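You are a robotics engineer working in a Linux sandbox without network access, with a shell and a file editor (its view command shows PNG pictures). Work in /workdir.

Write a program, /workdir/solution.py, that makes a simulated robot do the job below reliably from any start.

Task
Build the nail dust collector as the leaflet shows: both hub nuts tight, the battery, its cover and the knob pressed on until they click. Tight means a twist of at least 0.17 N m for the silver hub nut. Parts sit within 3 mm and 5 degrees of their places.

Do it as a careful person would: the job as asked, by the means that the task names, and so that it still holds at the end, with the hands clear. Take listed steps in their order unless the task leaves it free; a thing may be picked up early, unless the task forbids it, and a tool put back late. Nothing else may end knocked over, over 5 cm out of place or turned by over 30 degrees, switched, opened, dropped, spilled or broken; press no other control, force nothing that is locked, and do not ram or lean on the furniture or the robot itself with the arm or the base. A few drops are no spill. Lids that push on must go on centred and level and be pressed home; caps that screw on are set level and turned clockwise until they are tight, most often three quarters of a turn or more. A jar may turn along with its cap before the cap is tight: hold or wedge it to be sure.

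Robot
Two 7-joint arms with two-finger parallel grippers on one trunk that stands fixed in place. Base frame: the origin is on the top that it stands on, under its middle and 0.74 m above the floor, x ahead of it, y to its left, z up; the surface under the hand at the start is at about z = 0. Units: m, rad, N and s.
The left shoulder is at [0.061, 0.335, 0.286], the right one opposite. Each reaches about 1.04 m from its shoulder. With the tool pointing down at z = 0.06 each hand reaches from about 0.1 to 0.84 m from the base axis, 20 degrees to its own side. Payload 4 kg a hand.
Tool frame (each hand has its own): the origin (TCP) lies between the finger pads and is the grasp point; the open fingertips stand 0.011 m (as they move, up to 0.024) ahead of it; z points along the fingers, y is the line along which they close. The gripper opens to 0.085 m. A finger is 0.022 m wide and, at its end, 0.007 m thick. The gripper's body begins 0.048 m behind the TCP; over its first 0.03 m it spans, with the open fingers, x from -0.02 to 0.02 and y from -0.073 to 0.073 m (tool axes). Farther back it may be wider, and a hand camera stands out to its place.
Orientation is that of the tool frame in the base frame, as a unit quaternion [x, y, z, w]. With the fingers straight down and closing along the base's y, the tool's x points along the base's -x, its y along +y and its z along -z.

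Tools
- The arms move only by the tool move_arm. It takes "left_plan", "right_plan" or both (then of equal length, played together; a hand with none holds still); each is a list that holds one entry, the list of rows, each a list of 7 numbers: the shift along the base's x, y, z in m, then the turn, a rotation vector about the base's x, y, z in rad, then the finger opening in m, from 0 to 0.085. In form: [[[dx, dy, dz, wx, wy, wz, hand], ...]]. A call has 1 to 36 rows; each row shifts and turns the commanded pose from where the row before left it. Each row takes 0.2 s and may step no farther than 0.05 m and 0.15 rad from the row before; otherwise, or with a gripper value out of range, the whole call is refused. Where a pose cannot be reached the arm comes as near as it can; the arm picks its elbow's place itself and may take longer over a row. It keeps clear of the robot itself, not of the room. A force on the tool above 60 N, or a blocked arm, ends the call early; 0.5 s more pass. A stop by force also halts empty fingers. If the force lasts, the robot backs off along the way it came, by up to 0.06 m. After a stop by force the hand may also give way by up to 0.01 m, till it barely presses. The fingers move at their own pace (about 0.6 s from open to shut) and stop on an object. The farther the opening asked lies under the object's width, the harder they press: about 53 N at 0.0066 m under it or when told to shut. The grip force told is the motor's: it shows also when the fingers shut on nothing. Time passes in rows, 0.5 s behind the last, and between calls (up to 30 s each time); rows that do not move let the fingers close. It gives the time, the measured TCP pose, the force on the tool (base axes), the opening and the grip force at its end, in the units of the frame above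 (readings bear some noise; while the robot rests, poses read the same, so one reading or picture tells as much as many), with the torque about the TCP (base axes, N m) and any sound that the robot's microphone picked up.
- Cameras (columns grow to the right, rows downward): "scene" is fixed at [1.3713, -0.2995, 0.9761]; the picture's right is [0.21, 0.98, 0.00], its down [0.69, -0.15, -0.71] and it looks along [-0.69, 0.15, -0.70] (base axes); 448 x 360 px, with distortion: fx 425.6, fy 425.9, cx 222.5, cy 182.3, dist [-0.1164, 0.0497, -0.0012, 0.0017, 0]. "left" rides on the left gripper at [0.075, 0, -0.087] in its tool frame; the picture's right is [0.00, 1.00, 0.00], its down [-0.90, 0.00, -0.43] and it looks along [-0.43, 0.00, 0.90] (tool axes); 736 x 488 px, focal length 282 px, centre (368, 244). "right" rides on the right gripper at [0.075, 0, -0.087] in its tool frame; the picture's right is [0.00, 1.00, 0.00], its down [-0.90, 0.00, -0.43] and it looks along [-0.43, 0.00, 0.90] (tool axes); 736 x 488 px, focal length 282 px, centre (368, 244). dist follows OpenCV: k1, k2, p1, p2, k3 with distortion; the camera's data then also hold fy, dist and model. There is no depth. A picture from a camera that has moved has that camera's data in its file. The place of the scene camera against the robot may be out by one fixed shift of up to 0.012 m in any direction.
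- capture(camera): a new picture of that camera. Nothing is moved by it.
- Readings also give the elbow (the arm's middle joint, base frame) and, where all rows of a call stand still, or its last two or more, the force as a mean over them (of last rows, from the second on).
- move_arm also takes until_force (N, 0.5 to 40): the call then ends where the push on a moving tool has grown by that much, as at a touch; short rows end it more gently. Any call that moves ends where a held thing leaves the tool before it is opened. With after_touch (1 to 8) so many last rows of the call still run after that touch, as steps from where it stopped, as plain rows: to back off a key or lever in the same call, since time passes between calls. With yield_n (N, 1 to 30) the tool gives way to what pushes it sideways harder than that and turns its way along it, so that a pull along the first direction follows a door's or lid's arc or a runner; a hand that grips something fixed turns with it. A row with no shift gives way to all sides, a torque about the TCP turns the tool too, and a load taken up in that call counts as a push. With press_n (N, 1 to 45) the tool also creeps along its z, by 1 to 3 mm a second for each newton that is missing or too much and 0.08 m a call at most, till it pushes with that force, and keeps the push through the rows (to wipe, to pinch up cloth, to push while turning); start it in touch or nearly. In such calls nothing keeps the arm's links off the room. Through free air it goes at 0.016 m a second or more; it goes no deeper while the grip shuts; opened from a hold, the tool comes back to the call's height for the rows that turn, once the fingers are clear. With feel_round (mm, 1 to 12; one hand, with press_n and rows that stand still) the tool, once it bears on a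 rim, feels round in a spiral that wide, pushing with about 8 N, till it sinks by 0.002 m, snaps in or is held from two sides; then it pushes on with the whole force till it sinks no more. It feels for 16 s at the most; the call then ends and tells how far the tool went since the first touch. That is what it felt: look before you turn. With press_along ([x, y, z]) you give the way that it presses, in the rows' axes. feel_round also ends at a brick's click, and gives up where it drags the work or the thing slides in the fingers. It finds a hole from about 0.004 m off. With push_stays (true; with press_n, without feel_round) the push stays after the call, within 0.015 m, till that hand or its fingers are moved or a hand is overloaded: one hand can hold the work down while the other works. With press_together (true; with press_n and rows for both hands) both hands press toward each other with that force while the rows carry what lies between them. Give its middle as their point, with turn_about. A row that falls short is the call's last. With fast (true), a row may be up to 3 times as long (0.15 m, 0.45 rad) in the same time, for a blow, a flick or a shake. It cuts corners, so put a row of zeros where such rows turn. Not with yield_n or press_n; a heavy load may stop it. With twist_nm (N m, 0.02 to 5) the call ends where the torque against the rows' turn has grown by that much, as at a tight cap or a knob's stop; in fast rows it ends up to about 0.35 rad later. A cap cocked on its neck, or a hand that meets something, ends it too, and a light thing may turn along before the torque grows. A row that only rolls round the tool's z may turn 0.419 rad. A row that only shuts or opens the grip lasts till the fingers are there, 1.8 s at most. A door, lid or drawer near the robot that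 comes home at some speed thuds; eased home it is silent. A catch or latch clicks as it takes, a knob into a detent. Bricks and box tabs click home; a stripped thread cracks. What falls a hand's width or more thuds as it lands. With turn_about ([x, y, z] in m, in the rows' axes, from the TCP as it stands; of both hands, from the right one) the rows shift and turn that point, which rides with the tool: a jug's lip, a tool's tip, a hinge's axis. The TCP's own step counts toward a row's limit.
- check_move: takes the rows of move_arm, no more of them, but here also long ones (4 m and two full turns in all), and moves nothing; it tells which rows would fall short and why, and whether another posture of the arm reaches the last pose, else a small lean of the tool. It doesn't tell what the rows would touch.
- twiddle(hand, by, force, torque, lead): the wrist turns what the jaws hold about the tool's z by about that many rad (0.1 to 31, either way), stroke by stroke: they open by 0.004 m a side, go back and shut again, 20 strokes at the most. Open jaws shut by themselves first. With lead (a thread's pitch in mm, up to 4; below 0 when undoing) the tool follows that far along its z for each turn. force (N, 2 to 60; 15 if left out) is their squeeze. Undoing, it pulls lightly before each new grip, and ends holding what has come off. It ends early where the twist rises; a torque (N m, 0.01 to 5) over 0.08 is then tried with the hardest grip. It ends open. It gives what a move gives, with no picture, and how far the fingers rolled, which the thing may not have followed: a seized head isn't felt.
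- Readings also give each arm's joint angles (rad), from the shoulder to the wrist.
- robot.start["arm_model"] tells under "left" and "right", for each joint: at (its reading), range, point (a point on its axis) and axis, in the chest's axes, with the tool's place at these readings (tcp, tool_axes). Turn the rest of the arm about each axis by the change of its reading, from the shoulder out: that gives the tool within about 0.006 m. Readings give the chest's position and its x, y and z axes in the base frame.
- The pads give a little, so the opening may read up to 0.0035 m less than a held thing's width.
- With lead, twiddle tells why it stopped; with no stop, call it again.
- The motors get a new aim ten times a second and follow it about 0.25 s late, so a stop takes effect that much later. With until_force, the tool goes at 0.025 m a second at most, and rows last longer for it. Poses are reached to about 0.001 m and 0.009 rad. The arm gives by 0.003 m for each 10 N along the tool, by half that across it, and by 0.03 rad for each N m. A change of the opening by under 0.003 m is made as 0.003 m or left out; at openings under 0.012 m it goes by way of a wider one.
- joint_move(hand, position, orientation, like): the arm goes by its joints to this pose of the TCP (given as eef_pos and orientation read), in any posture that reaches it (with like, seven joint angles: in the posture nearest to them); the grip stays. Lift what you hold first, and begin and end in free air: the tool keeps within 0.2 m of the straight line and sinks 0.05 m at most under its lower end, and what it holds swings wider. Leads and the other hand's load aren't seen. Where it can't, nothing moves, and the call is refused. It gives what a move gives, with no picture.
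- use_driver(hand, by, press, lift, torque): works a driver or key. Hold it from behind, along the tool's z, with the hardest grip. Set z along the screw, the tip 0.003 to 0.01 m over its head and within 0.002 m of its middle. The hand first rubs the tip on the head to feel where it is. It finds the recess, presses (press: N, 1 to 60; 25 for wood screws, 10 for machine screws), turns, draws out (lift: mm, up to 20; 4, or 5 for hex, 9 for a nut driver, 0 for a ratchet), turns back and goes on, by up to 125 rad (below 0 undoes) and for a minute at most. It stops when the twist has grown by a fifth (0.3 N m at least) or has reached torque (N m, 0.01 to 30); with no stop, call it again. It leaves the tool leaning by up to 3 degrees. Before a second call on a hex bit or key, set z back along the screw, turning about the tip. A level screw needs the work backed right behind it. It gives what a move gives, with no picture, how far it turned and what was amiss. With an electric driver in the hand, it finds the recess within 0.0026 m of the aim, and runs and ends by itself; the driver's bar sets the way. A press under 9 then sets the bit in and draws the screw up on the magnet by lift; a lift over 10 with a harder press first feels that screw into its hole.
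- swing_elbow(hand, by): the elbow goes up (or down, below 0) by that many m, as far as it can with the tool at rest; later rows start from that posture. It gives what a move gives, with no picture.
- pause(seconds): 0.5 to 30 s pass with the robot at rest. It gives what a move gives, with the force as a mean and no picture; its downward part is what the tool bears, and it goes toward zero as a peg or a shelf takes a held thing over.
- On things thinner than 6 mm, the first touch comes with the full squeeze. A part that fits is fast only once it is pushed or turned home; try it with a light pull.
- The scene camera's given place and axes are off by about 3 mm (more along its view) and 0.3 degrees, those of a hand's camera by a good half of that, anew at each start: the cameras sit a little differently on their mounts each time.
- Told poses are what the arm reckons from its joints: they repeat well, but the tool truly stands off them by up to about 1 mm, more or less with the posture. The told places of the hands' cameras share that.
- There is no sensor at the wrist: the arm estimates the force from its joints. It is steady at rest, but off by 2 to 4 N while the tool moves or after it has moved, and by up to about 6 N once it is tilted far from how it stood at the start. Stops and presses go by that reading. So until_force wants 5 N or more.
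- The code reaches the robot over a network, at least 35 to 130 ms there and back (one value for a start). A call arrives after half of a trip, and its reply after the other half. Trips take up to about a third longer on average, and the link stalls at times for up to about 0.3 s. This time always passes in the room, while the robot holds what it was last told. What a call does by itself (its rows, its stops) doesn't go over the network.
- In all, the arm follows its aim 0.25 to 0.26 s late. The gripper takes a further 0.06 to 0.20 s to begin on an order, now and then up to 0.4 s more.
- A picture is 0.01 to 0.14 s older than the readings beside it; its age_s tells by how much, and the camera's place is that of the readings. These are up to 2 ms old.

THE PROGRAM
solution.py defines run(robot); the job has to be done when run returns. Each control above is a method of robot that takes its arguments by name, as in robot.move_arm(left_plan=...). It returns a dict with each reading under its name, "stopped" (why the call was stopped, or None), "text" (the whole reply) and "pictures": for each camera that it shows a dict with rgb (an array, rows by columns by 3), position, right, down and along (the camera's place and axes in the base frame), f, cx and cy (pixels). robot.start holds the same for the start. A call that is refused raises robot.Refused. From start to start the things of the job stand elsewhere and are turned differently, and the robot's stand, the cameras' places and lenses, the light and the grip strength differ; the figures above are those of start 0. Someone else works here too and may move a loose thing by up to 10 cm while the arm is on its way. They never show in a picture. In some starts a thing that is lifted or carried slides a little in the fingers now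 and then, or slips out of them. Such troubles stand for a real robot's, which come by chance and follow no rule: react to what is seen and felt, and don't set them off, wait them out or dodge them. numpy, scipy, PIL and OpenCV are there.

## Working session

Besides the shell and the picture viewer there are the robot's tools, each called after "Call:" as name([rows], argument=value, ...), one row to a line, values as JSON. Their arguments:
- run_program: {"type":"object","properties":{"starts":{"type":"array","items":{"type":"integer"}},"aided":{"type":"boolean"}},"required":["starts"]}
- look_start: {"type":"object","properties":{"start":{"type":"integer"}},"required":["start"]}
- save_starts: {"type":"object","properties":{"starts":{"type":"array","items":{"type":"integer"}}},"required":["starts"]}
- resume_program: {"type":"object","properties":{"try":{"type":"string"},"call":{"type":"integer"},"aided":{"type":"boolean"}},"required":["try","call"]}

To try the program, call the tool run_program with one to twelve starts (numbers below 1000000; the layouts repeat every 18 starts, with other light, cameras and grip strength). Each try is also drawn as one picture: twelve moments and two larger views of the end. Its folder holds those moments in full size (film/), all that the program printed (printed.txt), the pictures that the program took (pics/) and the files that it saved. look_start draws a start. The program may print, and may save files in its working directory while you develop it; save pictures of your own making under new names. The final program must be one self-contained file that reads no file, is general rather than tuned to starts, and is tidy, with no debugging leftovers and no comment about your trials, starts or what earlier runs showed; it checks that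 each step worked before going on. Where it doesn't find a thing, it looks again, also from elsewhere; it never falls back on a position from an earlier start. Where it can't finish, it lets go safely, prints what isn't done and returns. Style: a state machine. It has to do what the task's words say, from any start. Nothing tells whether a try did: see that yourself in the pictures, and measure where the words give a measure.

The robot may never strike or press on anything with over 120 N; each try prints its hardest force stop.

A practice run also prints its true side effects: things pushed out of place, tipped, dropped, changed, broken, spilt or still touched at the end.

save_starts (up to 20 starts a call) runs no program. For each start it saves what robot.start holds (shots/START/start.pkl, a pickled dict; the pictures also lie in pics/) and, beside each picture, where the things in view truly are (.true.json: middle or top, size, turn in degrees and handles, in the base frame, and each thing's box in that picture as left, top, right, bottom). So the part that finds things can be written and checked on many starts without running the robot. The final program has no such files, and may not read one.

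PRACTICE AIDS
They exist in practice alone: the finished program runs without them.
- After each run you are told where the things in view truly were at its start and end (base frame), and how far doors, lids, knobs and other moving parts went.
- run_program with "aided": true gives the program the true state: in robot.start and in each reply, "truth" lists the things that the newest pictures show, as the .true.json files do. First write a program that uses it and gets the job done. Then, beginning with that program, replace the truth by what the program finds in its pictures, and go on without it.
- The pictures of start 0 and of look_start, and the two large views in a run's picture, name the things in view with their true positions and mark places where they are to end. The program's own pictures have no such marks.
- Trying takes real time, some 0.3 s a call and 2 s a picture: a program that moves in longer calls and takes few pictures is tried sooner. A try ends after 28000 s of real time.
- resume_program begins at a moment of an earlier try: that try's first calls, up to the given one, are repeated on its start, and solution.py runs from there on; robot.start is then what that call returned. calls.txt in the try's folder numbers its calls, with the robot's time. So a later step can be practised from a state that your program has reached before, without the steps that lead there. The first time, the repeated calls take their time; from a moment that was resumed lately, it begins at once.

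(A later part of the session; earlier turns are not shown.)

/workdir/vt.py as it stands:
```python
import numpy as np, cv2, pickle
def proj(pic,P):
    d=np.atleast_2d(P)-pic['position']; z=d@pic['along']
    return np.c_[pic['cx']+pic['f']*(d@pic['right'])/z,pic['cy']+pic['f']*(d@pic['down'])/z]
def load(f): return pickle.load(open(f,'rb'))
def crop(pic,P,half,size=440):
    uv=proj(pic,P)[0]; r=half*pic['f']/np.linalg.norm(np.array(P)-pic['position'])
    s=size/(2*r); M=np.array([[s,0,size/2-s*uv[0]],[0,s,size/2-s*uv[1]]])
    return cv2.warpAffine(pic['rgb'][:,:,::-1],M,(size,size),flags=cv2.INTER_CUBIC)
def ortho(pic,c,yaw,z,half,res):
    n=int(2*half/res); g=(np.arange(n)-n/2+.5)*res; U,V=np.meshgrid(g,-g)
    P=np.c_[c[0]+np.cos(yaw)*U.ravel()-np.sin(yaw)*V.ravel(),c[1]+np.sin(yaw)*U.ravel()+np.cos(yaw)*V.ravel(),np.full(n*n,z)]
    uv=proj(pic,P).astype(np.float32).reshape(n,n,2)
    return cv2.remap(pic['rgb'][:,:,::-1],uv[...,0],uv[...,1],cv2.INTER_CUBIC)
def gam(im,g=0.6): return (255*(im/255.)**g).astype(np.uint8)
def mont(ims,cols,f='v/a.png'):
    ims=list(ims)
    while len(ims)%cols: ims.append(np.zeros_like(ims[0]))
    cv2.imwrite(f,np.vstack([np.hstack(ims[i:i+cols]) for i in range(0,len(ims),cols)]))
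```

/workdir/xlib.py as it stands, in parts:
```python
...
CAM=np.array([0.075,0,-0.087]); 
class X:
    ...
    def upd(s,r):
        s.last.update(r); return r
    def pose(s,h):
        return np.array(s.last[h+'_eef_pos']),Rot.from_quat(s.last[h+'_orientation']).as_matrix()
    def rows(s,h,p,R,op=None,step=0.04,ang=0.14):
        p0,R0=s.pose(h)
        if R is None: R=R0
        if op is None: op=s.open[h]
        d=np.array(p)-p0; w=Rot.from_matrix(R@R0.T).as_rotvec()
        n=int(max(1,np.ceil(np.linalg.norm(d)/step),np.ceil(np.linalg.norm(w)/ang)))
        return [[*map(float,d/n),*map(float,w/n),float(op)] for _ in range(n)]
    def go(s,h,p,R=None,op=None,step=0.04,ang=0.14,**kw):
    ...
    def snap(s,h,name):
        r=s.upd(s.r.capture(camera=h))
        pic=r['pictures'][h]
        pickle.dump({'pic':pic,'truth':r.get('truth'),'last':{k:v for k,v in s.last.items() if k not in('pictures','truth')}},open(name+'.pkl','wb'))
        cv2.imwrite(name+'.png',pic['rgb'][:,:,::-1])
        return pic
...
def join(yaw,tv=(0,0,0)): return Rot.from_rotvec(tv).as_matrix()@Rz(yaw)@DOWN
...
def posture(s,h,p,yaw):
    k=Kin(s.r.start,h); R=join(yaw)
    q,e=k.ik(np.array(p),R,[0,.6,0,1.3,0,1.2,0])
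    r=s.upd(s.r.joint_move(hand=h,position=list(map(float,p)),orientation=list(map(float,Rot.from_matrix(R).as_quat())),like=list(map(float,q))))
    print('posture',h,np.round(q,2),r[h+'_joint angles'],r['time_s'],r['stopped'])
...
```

```bash
cd /workdir; cat > x3.py <<'EOF'
def run(robot):
    np.set_printoptions(precision=2,suppress=True,linewidth=150)
    x=X(robot)
    x.go('left',[0.35,0.35,0.42],join(0.3))
    h='right'
    x.posture(h,[0.4,-0.3,0.33],-1.57)
    def show(tag,p,R):
        p1,R1=x.pose(h); print('  ',tag,(p1-p)*1000,Rot.from_matrix(R1@R.T).as_rotvec()*1000,x.last[h+'_force'],x.last[h+'_ft_torque'],x.last['time_s'])
    for p,yaw in (([0.55,-0.12,0.12],-1.57),([0.68,-0.18,0.09],1.57),([0.47,-0.12,0.09],3.14)):
        p=np.array(p);R=join(yaw)
        x.go(h,p+[0,0,0.06],R); x.go(h,p,R); show('moved',p,R)
        for i in range(3):
            x.upd(robot.pause(seconds=0.5)); show('pause',p,R)
        x.upd(robot.move_arm(right_plan=[[[0,0,0,0,0,0,.085]]])); show('zero',p,R)
        for i in range(4):
            x.upd(robot.move_arm(right_plan=[x.rows(h,p,R)])); show('corr',p,R)
            x.upd(robot.pause(seconds=0.5)); show('pause',p,R)
        for i in range(5):
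            x.upd(robot.move_arm(right_plan=[[[0.0003,0,0,0,0,0,.085]]])); show('step.3',p,R)
        x.upd(robot.move_arm(right_plan=[[[0,0,-0.003,0,0,0,.085]]*5])); show('down',p,R)
        x.upd(robot.pause(seconds=0.5)); show('pause',p,R)
    x.go(h,[0.45,-0.45,0.25],join(-1.57))
    for o in (0.085,0.06,0.045,0.032,0.024,0.012,0.004,0):
        x.go(h,[0.45,-0.45,0.25],join(-1.57),o); x.upd(robot.pause(seconds=0.7)); print(x.last[h+'_gripper_width'],x.last[h+'_gripper_force']); x.snap(h,f'open_{int(o*1000)}')
EOF
cat xlib.py x3.py > solution.py
```

```text
(no output)
```

Call:
run_program(starts=[1])

```text
start 1: the program ran to its end; ended at 106 s after 90 calls; force stops 0; side effects: none; picture: runs/006_start1/film.png
truly, at the start (base frame, m): dust collector base middle [0.512, -0.12, 0.029], turned 2.0 degrees; fan motor middle [0.703, -0.291, 0.037], turned 8.0 degrees; fan impeller middle [0.684, -0.192, 0.018], turned 2.0 degrees; pleated dust filter middle [0.68, -0.072, 0.021], turned 2.0 degrees; fan motor middle [0.82, -0.273, 0.037], turned 62.0 degrees; fan impeller middle [0.808, -0.191, 0.018], turned 152.0 degrees; pleated dust filter middle [0.788, -0.069, 0.021], turned 2.0 degrees; fan shroud middle [0.286, -0.078, 0.046], turned 2.0 degrees; steel grille middle [0.295, -0.294, 0.018], turned 2.0 degrees; wrist rest middle [0.292, -0.189, 0.048], turned 2.0 degrees; silver hub nut middle [0.446, -0.26, 0.014], turned 2.0 degrees; silver hub nut middle [0.506, -0.258, 0.014], turned 2.0 degrees; orange battery pack middle [0.463, -0.314, 0.02], turned 2.0 degrees; battery cover middle [0.578, -0.31, 0.015], turned 2.0 degrees; speed knob middle [0.581, -0.253, 0.016], turned 2.0 degrees; dust collector leaflet middle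 [0.552, 0.155, 0.133], turned 2.0 degrees
truly, at the end (base frame, m): dust collector base middle [0.512, -0.12, 0.029], turned 2.0 degrees; fan motor middle [0.703, -0.291, 0.037], turned 8.0 degrees; fan impeller middle [0.684, -0.192, 0.018], turned 2.0 degrees; pleated dust filter middle [0.68, -0.072, 0.021], turned 2.0 degrees; fan motor middle [0.82, -0.273, 0.037], turned 62.0 degrees; fan impeller middle [0.808, -0.191, 0.018], turned 152.0 degrees; pleated dust filter middle [0.788, -0.069, 0.021], turned 2.0 degrees; fan shroud middle [0.286, -0.078, 0.046], turned 2.0 degrees; steel grille middle [0.295, -0.294, 0.018], turned 2.0 degrees; wrist rest middle [0.292, -0.189, 0.048], turned 2.0 degrees; silver hub nut middle [0.446, -0.26, 0.014], turned 2.0 degrees; silver hub nut middle [0.506, -0.258, 0.014], turned 2.0 degrees; orange battery pack middle [0.463, -0.314, 0.02], turned 2.0 degrees; battery cover middle [0.578, -0.31, 0.015], turned 2.0 degrees; speed knob middle [0.581, -0.253, 0.016], turned 2.0 degrees; dust collector board middle [0.514, -0.182, 0.004], turned 2.0 degrees
9 -8.    5.59] [-0.9, -1.5, -0.2] [0.39, -0.06, 0.03] 70.8
   pause [-0.6  0.1 -0.8] [ 3.99 -8.    5.59] [-0.8, -1.7, -0.2] [0.4, -0.05, 0.02] 71.9
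   corr [ 0.6 -0.3  0.1] [ 2.    6.   -2.41] [-1.0, -0.8, -0.1] [0.32, -0.08, 0.08] 72.7
   pause [ 0.4 -0.3  0. ] [ 2.    6.   -2.41] [-1.0, -0.9, 0.0] [0.34, -0.08, 0.07] 73.9
   step.3 [ 0.4 -0.3  0. ] [ 2.    6.   -2.41] [-1.0, -0.9, 0.0] [0.34, -0.07, 0.07] 74.7
   step.3 [ 0.4 -0.3  0. ] [ 2.    6.   -2.41] [-1.0, -0.8, 0.0] [0.33, -0.07, 0.08] 75.5
   step.3 [0.8 0.2 0. ] [ 2.    6.   -2.41] [-1.6, -1.0, -0.4] [0.29, -0.19, 0.06] 76.4
   step.3 [0.9 0.1 0.2] [ 2.    6.   -2.41] [-1.6, -1.0, -0.3] [0.29, -0.18, 0.06] 77.2
   step.3 [ 1.8 -0.5  0.3] [ 2.    6.   -2.41] [-2.0, -1.0, -0.2] [0.29, -0.22, 0.05] 78.0
   down [  1.5  -0.2 -15. ] [ 2.    6.   -2.41] [0.5, -0.9, 1.1] [0.22, 0.14, 0.06] 79.7
   pause [  1.7  -0.1 -14.5] [ 2.    6.   -2.41] [0.5, -0.9, 1.1] [0.21, 0.15, 0.06] 80.8
right go [ 0.45 -0.45  0.25] err mm [-0.2 -0.8 -0.6] ang [ 0.   -0.   -0.01] F [-0.4, -1.6, 0.2] w 0.0851 q [-0.288, 0.291, 0.024, 1.703, -0.012, 1.145, 1.88] t 84.0
right go [ 0.45 -0.45  0.25] err mm [0.5 0.5 0. ] ang [ 0. -0.  0.] F [-0.3, -2.2, -0.3] w 0.0851 q [-0.286, 0.293, 0.023, 1.702, -0.01, 1.148, 1.883] t 84.8
0.0851 0.1
right go [ 0.45 -0.45  0.25] err mm [0.5 0.5 0.1] ang [-0.    0.    0.01] F [0.1, -2.1, -0.5] w 0.0604 q [-0.281, 0.295, 0.021, 1.698, -0.002, 1.152, 1.881] t 87.6
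0.0604 0.0
right go [ 0.45 -0.45  0.25] err mm [-0.4 -0.3  0. ] ang [-0.01  0.   -0.01] F [-0.3, -1.4, -0.7] w 0.0452 q [-0.279, 0.29, 0.024, 1.705, 0.0, 1.145, 1.868] t 90.5
0.0452 0.2
right go [ 0.45 -0.45  0.25] err mm [-0.5 -0.4 -0.3] ang [ 0.   -0.01  0.  ] F [-0.2, -1.4, -0.3] w 0.0323 q [-0.291, 0.288, 0.021, 1.71, -0.014, 1.138, 1.892] t 92.8
0.0323 0.1
right go [ 0.45 -0.45  0.25] err mm [ 0.1  0.5 -0.3] ang [-0. -0.  0.] F [0.2, -1.2, -0.2] w 0.0243 q [-0.283, 0.29, 0.021, 1.705, -0.005, 1.143, 1.88] t 95.6
0.0243 0.1
right go [ 0.45 -0.45  0.25] err mm [-0.4 -0.1  0.3] ang [-0.    0.   -0.01] F [0.0, -0.6, 0.0] w 0.0125 q [-0.284, 0.293, 0.023, 1.702, -0.007, 1.148, 1.876] t 98.5
0.0125 0.0
right go [ 0.45 -0.45  0.25] err mm [ 1.3 -0.1  0.1] ang [-0.  0.  0.] F [0.1, -1.0, 0.3] w 0.0046 q [-0.284, 0.295, 0.021, 1.696, -0.007, 1.15, 1.883] t 101.3
0.0046 0.1
right go [ 0.45 -0.45  0.25] err mm [-0.1 -0.5  0.1] ang [-0.  0.  0.] F [0.5, -1.6, 0.6] w 0.0 q [-0.286, 0.293, 0.021, 1.702, -0.007, 1.148, 1.885] t 104.1
0.0 45.1
```

```bash
cd /workdir; cut -c1-130 runs/006_start1/printed.txt | head -62
```

```text
left go [0.35 0.35 0.42] err mm [ 0.1 -0.2  0.4] ang [-0.  0. -0.] F [0.3, -0.6, 1.3] w 0.0851 q [0.031, -0.056, 0.101, 1.552, 0.0
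posture right [0.08 0.08 0.   1.7  0.   1.36 1.49] [0.159, 0.079, 0.079, 1.703, -0.003, 1.36, 1.496] 8.1 None
right go [ 0.55 -0.12  0.18] err mm [-0.1 -0.2  0.3] ang [ 0. -0.  0.] F [-1.4, -1.9, 0.8] w 0.0851 q [0.349, 0.637, -0.091, 1.381
right go [ 0.55 -0.12  0.12] err mm [0.7 0.1 0.5] ang [-0.    0.   -0.01] F [-0.9, -0.6, 1.0] w 0.0851 q [0.367, 0.71, -0.061, 1.4
   moved [0.7 0.1 0.5] [-0.    2.83 -7.86] [-0.9, -0.6, 1.0] [0.1, -0.18, -0.1] 12.6
   pause [0.7 0.  0.4] [-0.    2.83 -7.86] [-0.9, -0.6, 1.0] [0.1, -0.19, -0.1] 13.8
   pause [0.7 0.  0.4] [-0.    2.83 -7.86] [-0.9, -0.6, 1.0] [0.1, -0.18, -0.1] 14.9
   pause [0.7 0.  0.4] [-0.    2.83 -7.86] [-1.0, -0.6, 1.0] [0.11, -0.19, -0.1] 16.0
   zero [0.7 0.  0.4] [-0.    2.83 -7.86] [-0.9, -0.6, 1.0] [0.1, -0.19, -0.1] 16.9
   corr [ 0.1  0.5 -0.6] [-0.    2.83  2.03] [-0.4, -1.1, 0.6] [0.17, -0.11, -0.02] 17.7
   pause [ 0.1  0.5 -0.5] [-0.    2.83  2.03] [-0.3, -1.1, 0.6] [0.17, -0.1, -0.01] 18.8
   corr [-0.9 -0.5  0.8] [ 1.42 -7.07  2.03] [-0.4, -1.2, -0.6] [0.19, -0.09, 0.02] 19.7
   pause [-0.6 -0.6  0.5] [ 2.83 -5.65  0.62] [0.1, -1.0, -0.7] [0.14, -0.04, 0.01] 20.8
   corr [ 0.1  0.4 -0.7] [-5.65 -0.    0.62] [-0.1, -1.3, -0.2] [0.25, 0.0, 0.08] 21.6
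   pause [ 0.2  0.3 -0.7] [-5.65 -0.    0.62] [-0.2, -1.3, -0.3] [0.23, 0.0, 0.08] 22.8
   corr [0.2 0.3 0.7] [8.48 0.   0.62] [0.0, -1.8, -0.6] [0.27, 0.06, -0.03] 23.6
   pause [0.2 0.3 0.5] [7.07 1.42 0.62] [0.1, -1.8, -0.6] [0.27, 0.07, -0.03] 24.8
   step.3 [0.2 0.3 0.6] [7.07 1.42 0.62] [0.1, -1.8, -0.6] [0.27, 0.07, -0.03] 25.6
   step.3 [ 1.1 -0.5  0.4] [7.07 1.42 0.62] [0.1, -1.9, -0.4] [0.25, 0.06, -0.01] 26.4
   step.3 [ 0.9 -0.4  0.3] [7.07 1.42 0.62] [0.1, -1.8, -0.5] [0.25, 0.07, 0.0] 27.2
   step.3 [ 1.  -0.4  0.4] [7.07 1.42 0.62] [0.1, -1.8, -0.4] [0.25, 0.06, 0.0] 28.1
   step.3 [1.5 0.4 0.4] [7.07 1.42 0.62] [0.0, -1.7, -0.7] [0.2, 0.04, 0.01] 28.9
   down [  1.4  -0.1 -14.5] [7.07 1.42 0.62] [-0.4, -1.6, 0.7] [0.23, -0.07, 0.08] 30.6
   pause [  1.3  -0.1 -14.4] [7.07 1.42 0.62] [-0.3, -1.7, 0.8] [0.24, -0.06, 0.08] 31.7
right go [ 0.68 -0.18  0.15] err mm [ 0.2 -0.3 -1.4] ang [ 0.  0. -0.] F [-0.1, -1.3, -0.1] w 0.0851 q [0.483, 0.97, 0.665, 0.934,
right go [ 0.68 -0.18  0.09] err mm [0.3 0.6 0.4] ang [-0. -0.  0.] F [-1.8, -0.5, -0.9] w 0.0851 q [0.504, 1.035, 0.672, 1.012, -
   moved [0.3 0.6 0.4] [-0.   -2.83  0.8 ] [-1.8, -0.5, -0.9] [0.04, -0.25, -0.04] 38.4
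   pause [0.5 0.1 0.4] [-0.   -2.83 -2.03] [-1.7, -0.2, -0.7] [0.01, -0.24, -0.04] 39.5
   pause [0.5 0.2 0.3] [-0.   -2.83 -2.03] [-1.7, -0.2, -0.7] [0.0, -0.23, -0.04] 40.6
   pause [0.5 0.2 0.3] [-0.   -2.83 -2.03] [-1.7, -0.1, -0.7] [0.0, -0.23, -0.04] 41.8
   zero [0.5 0.1 0.3] [-0.   -2.83 -2.03] [-1.7, -0.2, -0.7] [0.0, -0.23, -0.03] 42.6
   corr [-0.3  0.7  0.1] [-0.   -2.83 -2.03] [-1.0, -0.1, -0.9] [0.02, -0.14, -0.03] 43.4
   pause [-0.1  0.3 -0.1] [-0.   -2.83 -2.03] [-1.1, -0.1, -0.8] [0.02, -0.16, -0.04] 44.6
   corr [ 0.   0.2 -0.1] [-0.   -2.83  7.86] [-0.6, -0.4, -0.7] [0.04, -0.1, -0.02] 45.4
   pause [-0.1  0.3 -0.1] [-0.   -2.83  7.86] [-0.7, -0.4, -0.7] [0.04, -0.11, -0.02] 46.5
   corr [ 0.3 -0.8  0.3] [ 5.66  5.66 -2.03] [-0.4, -0.2, -1.6] [-0.04, -0.03, -0.01] 47.4
   pause [ 0.3 -0.6  0.5] [ 5.66  5.66 -2.03] [-0.4, -0.1, -1.5] [-0.04, -0.04, 0.0] 48.5
   corr [-0.7  0.   0.1] [-8.49  2.83 -2.03] [-0.2, 0.0, -0.7] [0.06, -0.08, 0.01] 49.3
   pause [-0.6  0.   0. ] [-7.07  4.25 -2.03] [-0.3, 0.0, -0.8] [0.07, -0.08, 0.0] 50.5
   step.3 [-0.6  0.1  0.1] [-7.07  4.25 -2.03] [-0.3, 0.0, -0.8] [0.07, -0.08, 0.01] 51.3
   step.3 [0.7 0.4 0.2] [-7.07  4.25 -2.03] [-0.5, 0.0, -0.3] [0.09, -0.08, -0.01] 52.1
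   step.3 [0.7 0.3 0.1] [-7.07  4.25 -2.03] [-0.4, -0.2, -0.1] [0.11, -0.07, 0.01] 53.0
   step.3 [0.7 0.3 0.1] [-7.07  4.25 -2.03] [-0.3, -0.2, -0.1] [0.12, -0.06, 0.01] 53.8
   step.3 [0.7 0.3 0.1] [-7.07  4.25 -2.03] [-0.3, -0.3, -0.1] [0.13, -0.06, 0.01] 54.6
   down [  1.2   0.6 -15.8] [-7.07  4.25 -2.03] [-0.6, -0.6, 1.1] [0.09, -0.06, 0.1] 56.3
   pause [  1.4   0.6 -14.9] [-7.07  4.25 -2.03] [-0.6, -0.6, 1.1] [0.08, -0.06, 0.1] 57.4
right go [ 0.47 -0.12  0.15] err mm [-0.3  0.  -0.5] ang [0.01 0.   0.01] F [-0.3, -0.9, -0.2] w 0.0851 q [0.7, 0.534, 0.346, 1.71
right go [ 0.47 -0.12  0.09] err mm [ 0.7 -0.2 -0.3] ang [-0. -0. -0.] F [-0.8, -1.1, -0.3] w 0.0851 q [0.681, 0.632, 0.314, 1.772
   moved [ 0.7 -0.2 -0.3] [-4.   -2.   -4.41] [-0.8, -1.1, -0.3] [0.15, -0.12, -0.06] 61.8
   pause [ 0.4 -0.1  0.1] [-2.   -2.   -4.41] [-0.7, -0.9, -0.4] [0.11, -0.09, -0.07] 62.9
   pause [ 0.3 -0.1  0. ] [-4.   -2.   -4.41] [-0.7, -0.9, -0.3] [0.11, -0.1, -0.07] 64.0
   pause [ 0.3 -0.1  0. ] [-4.   -2.   -4.41] [-0.7, -0.9, -0.4] [0.12, -0.1, -0.06] 65.2
   zero [ 0.3 -0.1  0. ] [-4.   -2.   -4.41] [-0.7, -0.9, -0.4] [0.12, -0.09, -0.06] 66.0
   corr [-0.3  0.5 -0.2] [-4.   -2.   -4.41] [-0.8, -1.2, -0.6] [0.19, -0.08, -0.06] 66.8
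   pause [-0.2  0.5 -0.1] [-4.   -2.   -4.41] [-0.7, -1.2, -0.6] [0.19, -0.08, -0.06] 68.0
   corr [0.5 0.  0.4] [2.   6.   5.59] [-1.3, -1.0, -0.4] [0.21, -0.17, 0.0] 68.8
   pause [ 0.4 -0.1  0.3] [2.   6.   5.59] [-1.3, -0.9, -0.4] [0.2, -0.17, 0.0] 69.9
   corr [-0.6  0.  -0.8] [ 3.99 -8.    5.59] [-0.9, -1.5, -0.2] [0.39, -0.06, 0.03] 70.8
   pause [-0.6  0.1 -0.8] [ 3.99 -8.    5.59] [-0.8, -1.7, -0.2] [0.4, -0.05, 0.02] 71.9
   corr [ 0.6 -0.3  0.1] [ 2.    6.   -2.41] [-1.0, -0.8, -0.1] [0.32, -0.08, 0.08] 72.7
   pause [ 0.4 -0.3  0. ] [ 2.    6.   -2.41] [-1.0, -0.9, 0.0] [0.34, -0.08, 0.07] 73.9
   step.3 [ 0.4 -0.3  0. ] [ 2.    6.   -2.41] [-1.0, -0.9, 0.0] [0.34, -0.07, 0.07] 74.7
```

```bash
cd /workdir; python3 -c "
from vt import *
ims=[]
for o in (85,60,45,32,24,12,4,0):
    im=gam(cv2.imread(f'runs/006_start1/open_{o}.png'),0.6)[240:,368-330:368+330].copy()
    for u in range(68,700,50): cv2.line(im,(u-38,0),(u-38,6),(0,0,255)); cv2.putText(im,str(u),(u-50,18),0,.35,(0,0,255))
    for v in range(250,488,50): cv2.line(im,(0,v-240),(8,v-240),(0,0,255)); cv2.putText(im,str(v),(10,v-236),0,.35,(0,0,255))
    ims.append(im)
mont(ims,2)
"
```

```text
(no output)
```

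View /workdir/v/a.png

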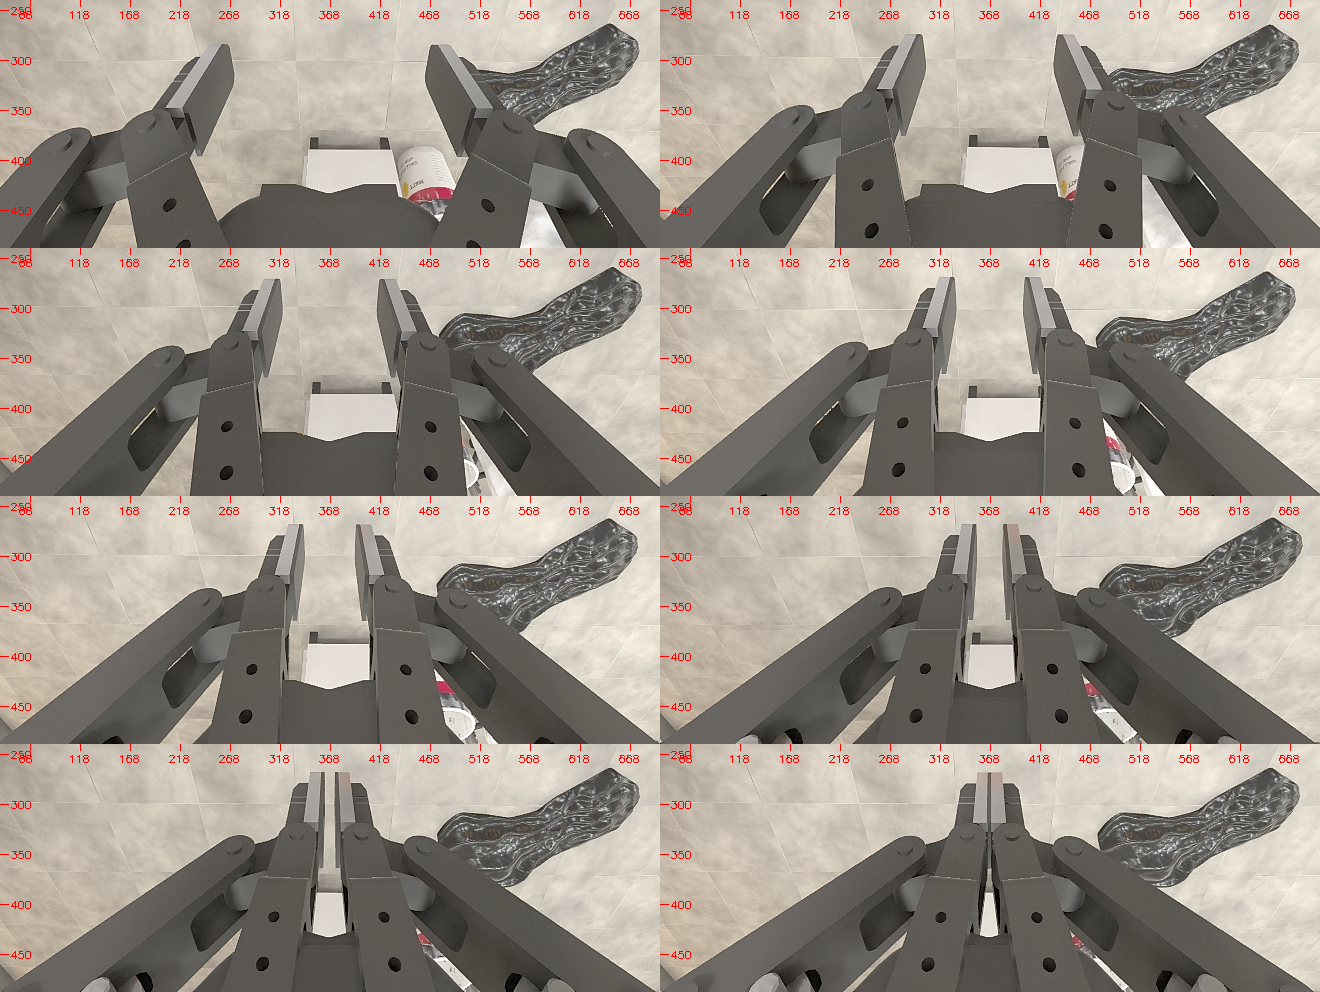

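```bash
cd /workdir; mkdir -p src; cat > src/geom.py <<'EOF'
import cv2
import numpy as np
from scipy.spatial.transform import Rotation

MM = 0.001
DEG = np.pi / 180
UP = np.array([0.0, 0.0, 1.0])


# ---------------------------------------------------------------- geometry

def wrap(angle, period=2 * np.pi):
    return (angle + period / 2) % period - period / 2


def turn(rotvec):
    return Rotation.from_rotvec(rotvec).as_matrix()


def rotvec_of(matrix):
    return Rotation.from_matrix(matrix).as_rotvec()


def frame(position=(0, 0, 0), axes=None):
    pose = np.eye(4)
    pose[:3, 3] = position
    if axes is not None:
        pose[:3, :3] = axes
    return pose


def level(x, y, z, yaw=0.0):
    return frame((x, y, z), turn(yaw * UP))


def inverse(pose):
    return frame(-pose[:3, :3].T @ pose[:3, 3], pose[:3, :3].T)


def apply(pose, points):
    return np.asarray(points) @ pose[:3, :3].T + pose[:3, 3]


def shifted(pose, shift):
    return frame(pose[:3, 3] + shift, pose[:3, :3])


def yaw_of(pose):
    return np.arctan2(pose[1, 0] - pose[0, 1], pose[0, 0] + pose[1, 1])


def tilt_of(pose):
    return np.arccos(np.clip(pose[2, 2], -1, 1))


def gap_between(a, b):
    return np.linalg.norm(a[:2, 3] - b[:2, 3])


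def rounded_distance(x, y, block):
    """Signed distance from the outline of a block, in its plane."""
    cx, cy, width, depth, radius = block[:5]
    a = np.abs(x - cx) - width / 2 + radius
    b = np.abs(y - cy) - depth / 2 + radius
    return np.hypot(np.maximum(a, 0), np.maximum(b, 0)) + np.minimum(np.maximum(a, b), 0) - radius


def rounded_outline(cx, cy, width, depth, radius, z, spacing):
    """Evenly spaced points and their tangents, anticlockwise round a rounded rectangle."""
    half = np.array([width / 2 - radius, depth / 2 - radius])
    points, tangents = [], []
    for side, signs in enumerate(((1, 1), (-1, 1), (-1, -1), (1, -1))):
        start = side * np.pi / 2
        corner = half * signs
        count = int(round(radius * np.pi / 2 / spacing))
        count = max(count, 4) if half.max() < 1e-6 else count
        for angle in start + (np.arange(count) + 0.5) / max(count, 1) * np.pi / 2:
            points.append(corner + radius * np.array([np.cos(angle), np.sin(angle)]))
            tangents.append([-np.sin(angle), np.cos(angle)])
        outward = np.array([-np.sin(start), np.cos(start)])
        along = np.array([-outward[1], outward[0]])
        length = 2 * half[side % 2]
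        count = int(round(length / spacing))
        for travel in (np.arange(count) + 0.5) / max(count, 1) * length:
            points.append(corner + radius * outward + travel * along)
            tangents.append(along)
    points, tangents = np.array(points), np.array(tangents)
    return np.c_[points + (cx, cy), np.full(len(points), z)], np.c_[tangents, np.zeros(len(points))]


def hidden(points, eye, blocks, margin):
    """Which points are screened from the eye by upright blocks, all given in one frame."""
    ray = eye - points
    ray[np.abs(ray) < 1e-9] = 1e-9
    screened = np.zeros(len(points), bool)
    for block in blocks:
        cx, cy, width, depth, _, bottom, top = block
        low = np.array([cx - width / 2, cy - depth / 2, bottom]) - margin
        high = np.array([cx + width / 2, cy + depth / 2, top]) + margin
        a, b = (low - points) / ray, (high - points) / ray
        enter = np.maximum(np.minimum(a, b).max(1), 0)
        leave = np.minimum(np.maximum(a, b).min(1), 1)
        hit = np.flatnonzero((enter < leave) & ~screened)
        steps = enter[hit, None] + (leave - enter)[hit, None] * np.linspace(0.02, 0.98, 9)
        x, y = (points[hit, k, None] + steps * ray[hit, k, None] for k in (0, 1))
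        screened[hit] = (rounded_distance(x, y, block) < margin).any(1)
    return screened

EOF
cat > src/vision.py <<'EOF'

# ---------------------------------------------------------------- pictures

def fingertip_lead(opening):
    """How far the fingertips stand ahead of the TCP; they swing on an arc."""
    return np.sqrt(0.0574 ** 2 - (opening / 2 - 0.006) ** 2) - 0.0334


def gripper_blocks(opening):
    tip, half = fingertip_lead(opening), opening / 2
    blocks = [(0, 0, 0.07, 0.08, 0.01, -0.12, -0.044)]
    for side in (-1, 1):
        blocks.append((0, side * (half + 0.0035), 0.022, 0.007, 0, tip - 0.04, tip - 0.001))
        blocks.append((0, side * (half + 0.012), 0.018, 0.012, 0, tip - 0.05, tip - 0.007))
        blocks.append((0, side * (half + 0.024), 0.038, 0.048, 0, -0.08, tip - 0.037))
    return blocks


class View:
    """A hand camera's picture with the pose of the tool that took it."""

    def __init__(self, picture, tool, mount, opening):
        self.image = np.asarray(picture["rgb"], np.float32)
        self.focal = float(picture["f"])
        self.centre = np.array([picture["cx"], picture["cy"]], float) - 0.5
        self.tool, self.mount, self.opening = tool, mount, opening

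    @property
    def camera(self):
        return self.tool @ self.mount

    def project(self, points):
        local = apply(inverse(self.camera), points)
        return self.focal * local[:, :2] / np.maximum(local[:, 2:], 1e-3) + self.centre, local

    def sample(self, pixels):
        pixels = np.asarray(pixels, np.float32)
        return cv2.remap(self.image, pixels[..., 0], pixels[..., 1], cv2.INTER_CUBIC,
                         borderMode=cv2.BORDER_REPLICATE)

    def sees(self, points, others=()):
        """Which points are in the frame and screened neither by the gripper nor by other things."""
        pixels, local = self.project(points)
        size = np.array(self.image.shape[1::-1])
        seen = (local[:, 2] > 0.02) & (pixels > 4).all(1) & (pixels < size - 5).all(1)
        eye = self.camera[:3, 3]
        for blocks, pose in [(gripper_blocks(self.opening), self.tool)] + [(s.blocks, p) for s, p in others]:
            into = inverse(pose)
            seen[seen] = ~hidden(apply(into, points[seen]), apply(into, eye), blocks, 1.5 * MM)
        return seen


class EdgeSearch:
    """The picture's edges that lie across the outline of a shape at a supposed pose."""

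    def __init__(self, view, shape, pose, others, reach):
        self.view = view
        eye = apply(inverse(pose), view.camera[:3, 3])
        keep = ~hidden(shape.points, eye, shape.blocks, -0.2 * MM)
        keep[keep] = view.sees(apply(pose, shape.points[keep]), others)
        self.index = np.flatnonzero(keep)
        self.points, self.weights = shape.points[keep], shape.weights[keep]
        if len(self.points) == 0:
            return
        self.pixels, _ = view.project(apply(pose, self.points))
        along = view.project(apply(pose, self.points + 0.1 * MM * shape.tangents[keep]))[0] - self.pixels
        along /= np.linalg.norm(along, axis=1, keepdims=True) + 1e-12
        self.normals = along[:, ::-1] * (1, -1)
        offsets = np.arange(-np.ceil(reach) - 1, np.ceil(reach) + 1.25, 0.5)
        across = self.pixels[:, None] + offsets[None, :, None] * self.normals[:, None]
        profile = np.mean([view.sample(across + k * along[:, None]) for k in (-1.4, -0.7, 0, 0.7, 1.4)], 0)
        slope = np.sqrt(((profile[:, 2:] - profile[:, :-2]) ** 2).mean(2))
        before, here, after = slope[:, :-2], slope[:, 1:-1], slope[:, 2:]
        strongest = cv2.dilate(slope, np.ones((1, 11), np.uint8))[:, 1:-1]
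        peak = (here > before) & (here >= after)
        self.offsets = offsets[2:-2] + 0.25 * peak * (after - before) / np.maximum(2 * here - before - after, 1e-6)
        self.strengths = peak * here ** 2 / (here ** 2 + 6.0 ** 2) * (here / (strongest + 1e-6)) ** 2

    def match(self, pose, spread):
        """Per outline point: the miss in pixels, its weight, and its change with a shift in camera axes."""
        pixels, local = self.view.project(apply(pose, self.points))
        misses = self.offsets - ((pixels - self.pixels) * self.normals).sum(1)[:, None]
        claims = self.strengths * np.exp(-0.5 * (misses / spread) ** 2)
        total = claims.sum(1)
        miss = (claims * misses).sum(1) / (total + 1e-9)
        slope = np.c_[self.normals, -(self.normals * local[:, :2]).sum(1) / local[:, 2]]
        return miss, self.weights * total / (total + 0.2), slope * self.view.focal / local[:, 2:], local

    def support(self, pose):
        """The share of the visible outline that lies on an edge."""
        pixels, _ = self.view.project(apply(pose, self.points))
        misses = self.offsets - ((pixels - self.pixels) * self.normals).sum(1)[:, None]
        return (np.sqrt(self.strengths) * np.exp(-0.5 * (misses / 0.8) ** 2)).max(1) @ self.weights


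RESTING = np.array([50 * MM, 50 * MM, 0.01 * MM, 0.01 * DEG, 0.01 * DEG, 30 * DEG])


def fit(views, shape, pose, slack=RESTING, others=(), reach=6.0, mount_slack=None):
    """Move a shape until its outlines lie on the edges of the views; gives the pose and its support.

    slack tells how far the pose may stray along and about the shape's axes. With mount_slack, the
    camera's place on the gripper is fitted along with it and written into the views.
    """
    first_pose, first_mount = pose, views[0].mount
    stiffness = np.r_[slack, np.full(6, 1e-7) if mount_slack is None else mount_slack] ** -2.0
    pivot = frame(shape.height * UP)
    spreads = np.geomspace(reach / 2, 0.5, 3 + int(reach // 2))
    for spread in spreads:
        searches = [EdgeSearch(view, shape, pose, others, 2.5 * spread + 1) for view in views]
        searches = [search for search in searches if len(search.points) >= 8]
        if not searches:
            return pose, 0.0
        for _ in range(5):
            strayed = [inverse(first_pose @ pivot) @ pose @ pivot, inverse(first_mount) @ views[0].mount]
            strayed = np.concatenate([np.r_[s[:3, 3], rotvec_of(s[:3, :3])] for s in strayed])
            normal, pull = np.diag(stiffness), -stiffness * strayed
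            for search in searches:
                miss, weight, slope, local = search.match(pose, spread)
                own = slope @ (search.view.camera[:3, :3].T @ pose[:3, :3])
                rows = np.c_[own, np.cross(search.points - pivot[:3, 3], own), -slope, -np.cross(local, slope)]
                weight = weight / (1.0 + spread ** 2)
                normal += rows.T @ (rows * weight[:, None])
                pull += rows.T @ (weight * miss)
            step = np.linalg.solve(normal, pull)
            pose = pose @ pivot @ frame(step[:3], turn(step[3:6])) @ inverse(pivot)
            if mount_slack is not None:
                mount = views[0].mount @ frame(step[6:9], turn(step[9:]))
                for view in views:
                    view.mount = mount
    return pose, sum(s.support(pose) for s in searches) / sum(s.weights.sum() for s in searches)

EOF
cat > dv.py <<'EOF'
import pickle,glob,json
from vt import mont,gam
exec(open('src/geom.py').read()); exec(open('src/vision.py').read())
np.set_printoptions(precision=2,suppress=True,linewidth=160)
_a=np.radians(25.48)
MOUNT0=frame([0.075,0,-0.0875],np.array([[0,1,0],[-np.cos(_a),0,-np.sin(_a)],[-np.sin(_a),0,np.cos(_a)]]).T)
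def oldview(f,off=(-1.35e-3,-.3e-3,.25e-3),mount=MOUNT0):
    d=pickle.load(open(f,'rb')); p=d['pic']
    Rc=Rotation.from_matrix(np.array([p['right'],p['down'],p['along']]).T).as_matrix()
    return View(p,frame(p['position']-off,Rc)@inverse(MOUNT0),mount,d['last']['right_gripper_width'])
def overlay(view,items,size=660,half=None,g=0.75,centre=None):
    pts=[]
    for shape,pose,*o in items:
        s=EdgeSearch(view,shape,pose,o[0] if o else (),3)
        if len(s.points): pts.append(s.pixels)
    allp=np.vstack(pts) if pts else np.array([[0,0],[736,488.]])
    ref=pts[0] if pts else allp
    lo,hi=ref.min(0),ref.max(0); c=(lo+hi)/2; r=(hi-lo).max()/2+12
    if half: r=half
    if centre is not None: c=np.array(centre,float)
    k=size/2/r; M=np.array([[k,0,size/2-k*c[0]],[0,k,size/2-k*c[1]]])
    im=gam(cv2.warpAffine(np.clip(view.image[:,:,::-1],0,255).astype(np.uint8),M,(size,size),flags=cv2.INTER_CUBIC),g)
    for p in allp@M[:,:2].T+M[:,2]: cv2.circle(im,(int(round(p[0]*16)),int(round(p[1]*16))),17,(0,0,255),-1,cv2.LINE_AA,4)
    return im
def orthov(view,pose,z,half,size=660,g=0.75,grid=5):
    res=2*half/size; a=(np.arange(size)-size/2+.5)*res; U,V=np.meshgrid(a,-a)
    uv=view.project(apply(pose,np.c_[U.ravel(),V.ravel(),np.full(size*size,z)]))[0].reshape(size,size,2)
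    im=gam(np.clip(view.sample(uv)[:,:,::-1],0,255).astype(np.uint8),g)
    for m in np.arange(-200,200,grid):
        x=int(round(size/2+m*MM/res-.5))
        if 0<=x<size:
            L=10 if m%(2*grid)==0 else 5
            cv2.line(im,(x,0),(x,L),(0,0,255)); cv2.line(im,(0,x),(L,x),(0,0,255))
            if L==10: cv2.putText(im,str(m),(x-8,22),0,.33,(0,0,255)); cv2.putText(im,str(-m),(12,x+3),0,.33,(0,0,255))
    return im
EOF
cat > t.py <<'EOF'
exec(open('dv.py').read())
class S: pass
def mk(outl,blocks,h,sp=2):
    s=S(); P=[rounded_outline(*np.array(o[:6])*MM,sp*MM) for o in outl]
    s.points=np.vstack([p[0] for p in P]); s.tangents=np.vstack([p[1] for p in P]); s.weights=np.ones(len(s.points))
    s.ids=np.concatenate([np.full(len(p[0]),i) for i,p in enumerate(P)])
    s.blocks=np.array(blocks)*MM; s.height=h*MM; s.outl=outl; return s
base=mk([(0,0,200,196,12,21),(-45,4.5,35.5,35.5,3,22),(45,4.5,35.5,35.5,3,22),(-41,-73,67.5,33.5,3,22)],[(0,0,200,196,12,0,21)],22)
if __name__=='__main__':
    V=[oldview(f'runs/005_start1/base_{k}.pkl') for k in range(3)]+[oldview('runs/004_start1/base_0.pkl')]
    T=level(.512,-.12,.008,2*DEG)
    for v in V:
        P,s=fit([v],base,T); print(P[:3,3]*1000,yaw_of(P)/DEG,s)
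    P,s=fit(V,base,T,mount_slack=np.r_[[3*MM]*3,[.5*DEG]*3]); print(P[:3,3]*1000,yaw_of(P)/DEG,s)
    d=inverse(MOUNT0)@V[0].mount; print(V[0].mount[:3,3]*1000,rotvec_of(d[:3,:3])/DEG)
    for v in V:
        P1,s=fit([v],base,T); print(P1[:3,3]*1000,yaw_of(P1)/DEG,s)
    mont([orthov(V[2],P@level(x*MM,y*MM,0),22*MM,.032,440) for x,y in ((-45,4.5),(-55,-75),(72,-70),(62,65),(-75,-30))]+[orthov(V[1],P@level(x*MM,y*MM,0),22*MM,.032,440) for x,y in ((45,4.5),(72,-70),(72,70),(72,-20))],3)
EOF
python3 t.py
```

```text
[ 511.85 -121.19    8.  ] 1.8122886334318373 0.5990871948148899
[ 512.86 -120.74    8.  ] 1.7213819402408086 0.5721585602355856
[ 513.1  -119.31    8.  ] 1.0603062815135278 0.4919549594832644
[ 513.43 -120.93    8.  ] 1.5949602926008415 0.5688135351633872
[ 512.54 -119.88    8.  ] 1.8398470527887039 0.7166262934115508
[ 75.41   0.12 -85.7 ] [-0.08 -0.03 -0.11]
[ 512.85 -119.91    8.  ] 1.8050478744742855 0.7738317984267489
[ 512.5  -119.71    8.  ] 1.8573250367058962 0.7716582519504075
[ 512.47 -119.85    8.  ] 1.843327877943768 0.6854958871771811
[ 512.21 -120.05    8.  ] 1.6822193057645498 0.8252332726909511
```

View /workdir/v/a.png

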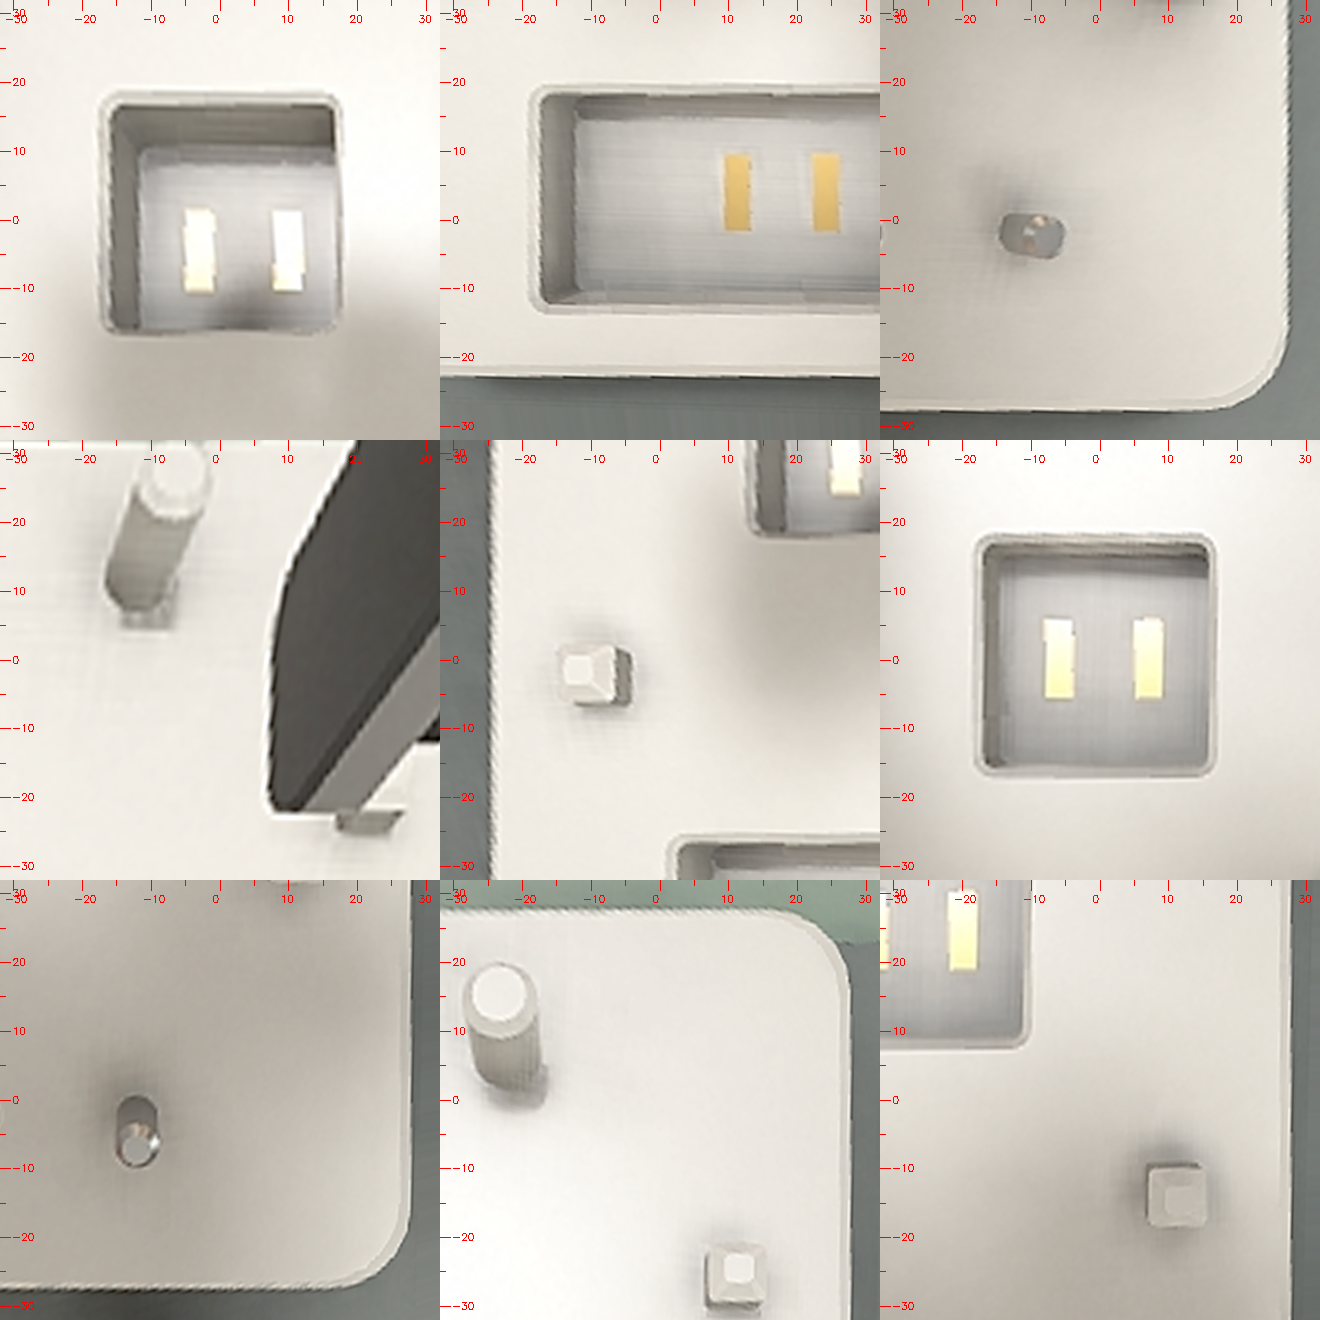

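```bash
cd /workdir; cat > x4.py <<'EOF'
def run(robot):
    np.set_printoptions(precision=2,suppress=True,linewidth=150)
    x=X(robot)
    T=robot.start['truth']
    def get(n,i=0): return [t for t in T if t['name']==n][i]
    x.go('left',[0.3,0.45,0.36],join(0.9))
    h='right'
    x.posture(h,[0.45,-0.15,0.36],-1.2)
    b=get('dust collector base'); by=np.radians(b['yaw']); bc=np.array(b['centre'])
    def shot(name,c,z,yaw,back,side=0):
        R=join(yaw)
        p,_=x.pose(h); x.go(h,[p[0],p[1],max(p[2],0.13)])
        cam=np.array([c[0],c[1],z])+R[:,0]*back+R[:,1]*side
        p=cam-R@CAM
        x.go(h,[p[0],p[1],max(0.13,p[2])],R)
        x.go(h,p,R); x.upd(robot.pause(seconds=0.7))
        x.snap(h,name)
    k=0
    for j,yaw in enumerate((by+np.pi,by+np.pi/2,by,by-np.pi/2)):
        for z,back,side in ((0.27,0.03,0),(0.19,0.08,0.03),(0.19,0.03,-0.04),(0.19,-0.03,0.02)):
            shot(f'base_{k}',bc,z,yaw,back,side); k+=1
        for n,t,z in [('motor',get('fan motor'),0.18),('imp',get('fan impeller'),0.15),('filt',get('pleated dust filter'),0.16),('knob',get('speed knob'),0.15),('cover',get('battery cover'),0.15),('nut',get('silver hub nut',1),0.16),('bat',get('orange battery pack'),0.16),('grille',get('steel grille'),0.21),('rest',get('wrist rest'),0.22),('shroud',get('fan shroud'),0.22)]:
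            shot(f'{n}_{j}',np.array(t['centre']),z,yaw,0.07)
    x.go(h,[bc[0],bc[1],0.13],join(by+np.pi),0)
    for n,c,z in (('base',bc,0.03),('board',np.array(get('fan motor')['centre'])*.5+np.array(get('battery cover')['centre'])*.5,0.008)):
        x.go(h,[c[0],c[1],0.13]); x.go(h,[c[0],c[1],z+0.032])
        for i in range(12):
            x.upd(robot.move_arm(right_plan=[[[0,0,-0.001,0,0,0,0]]+[[0]*7]*2]))
            print('touch',n,x.last[h+'_eef_pos'],x.last[h+'_force'],x.last['stopped'])
        x.go(h,[c[0],c[1],0.13])
EOF
cat xlib.py x4.py > solution.py
```

```text
(no output)
```

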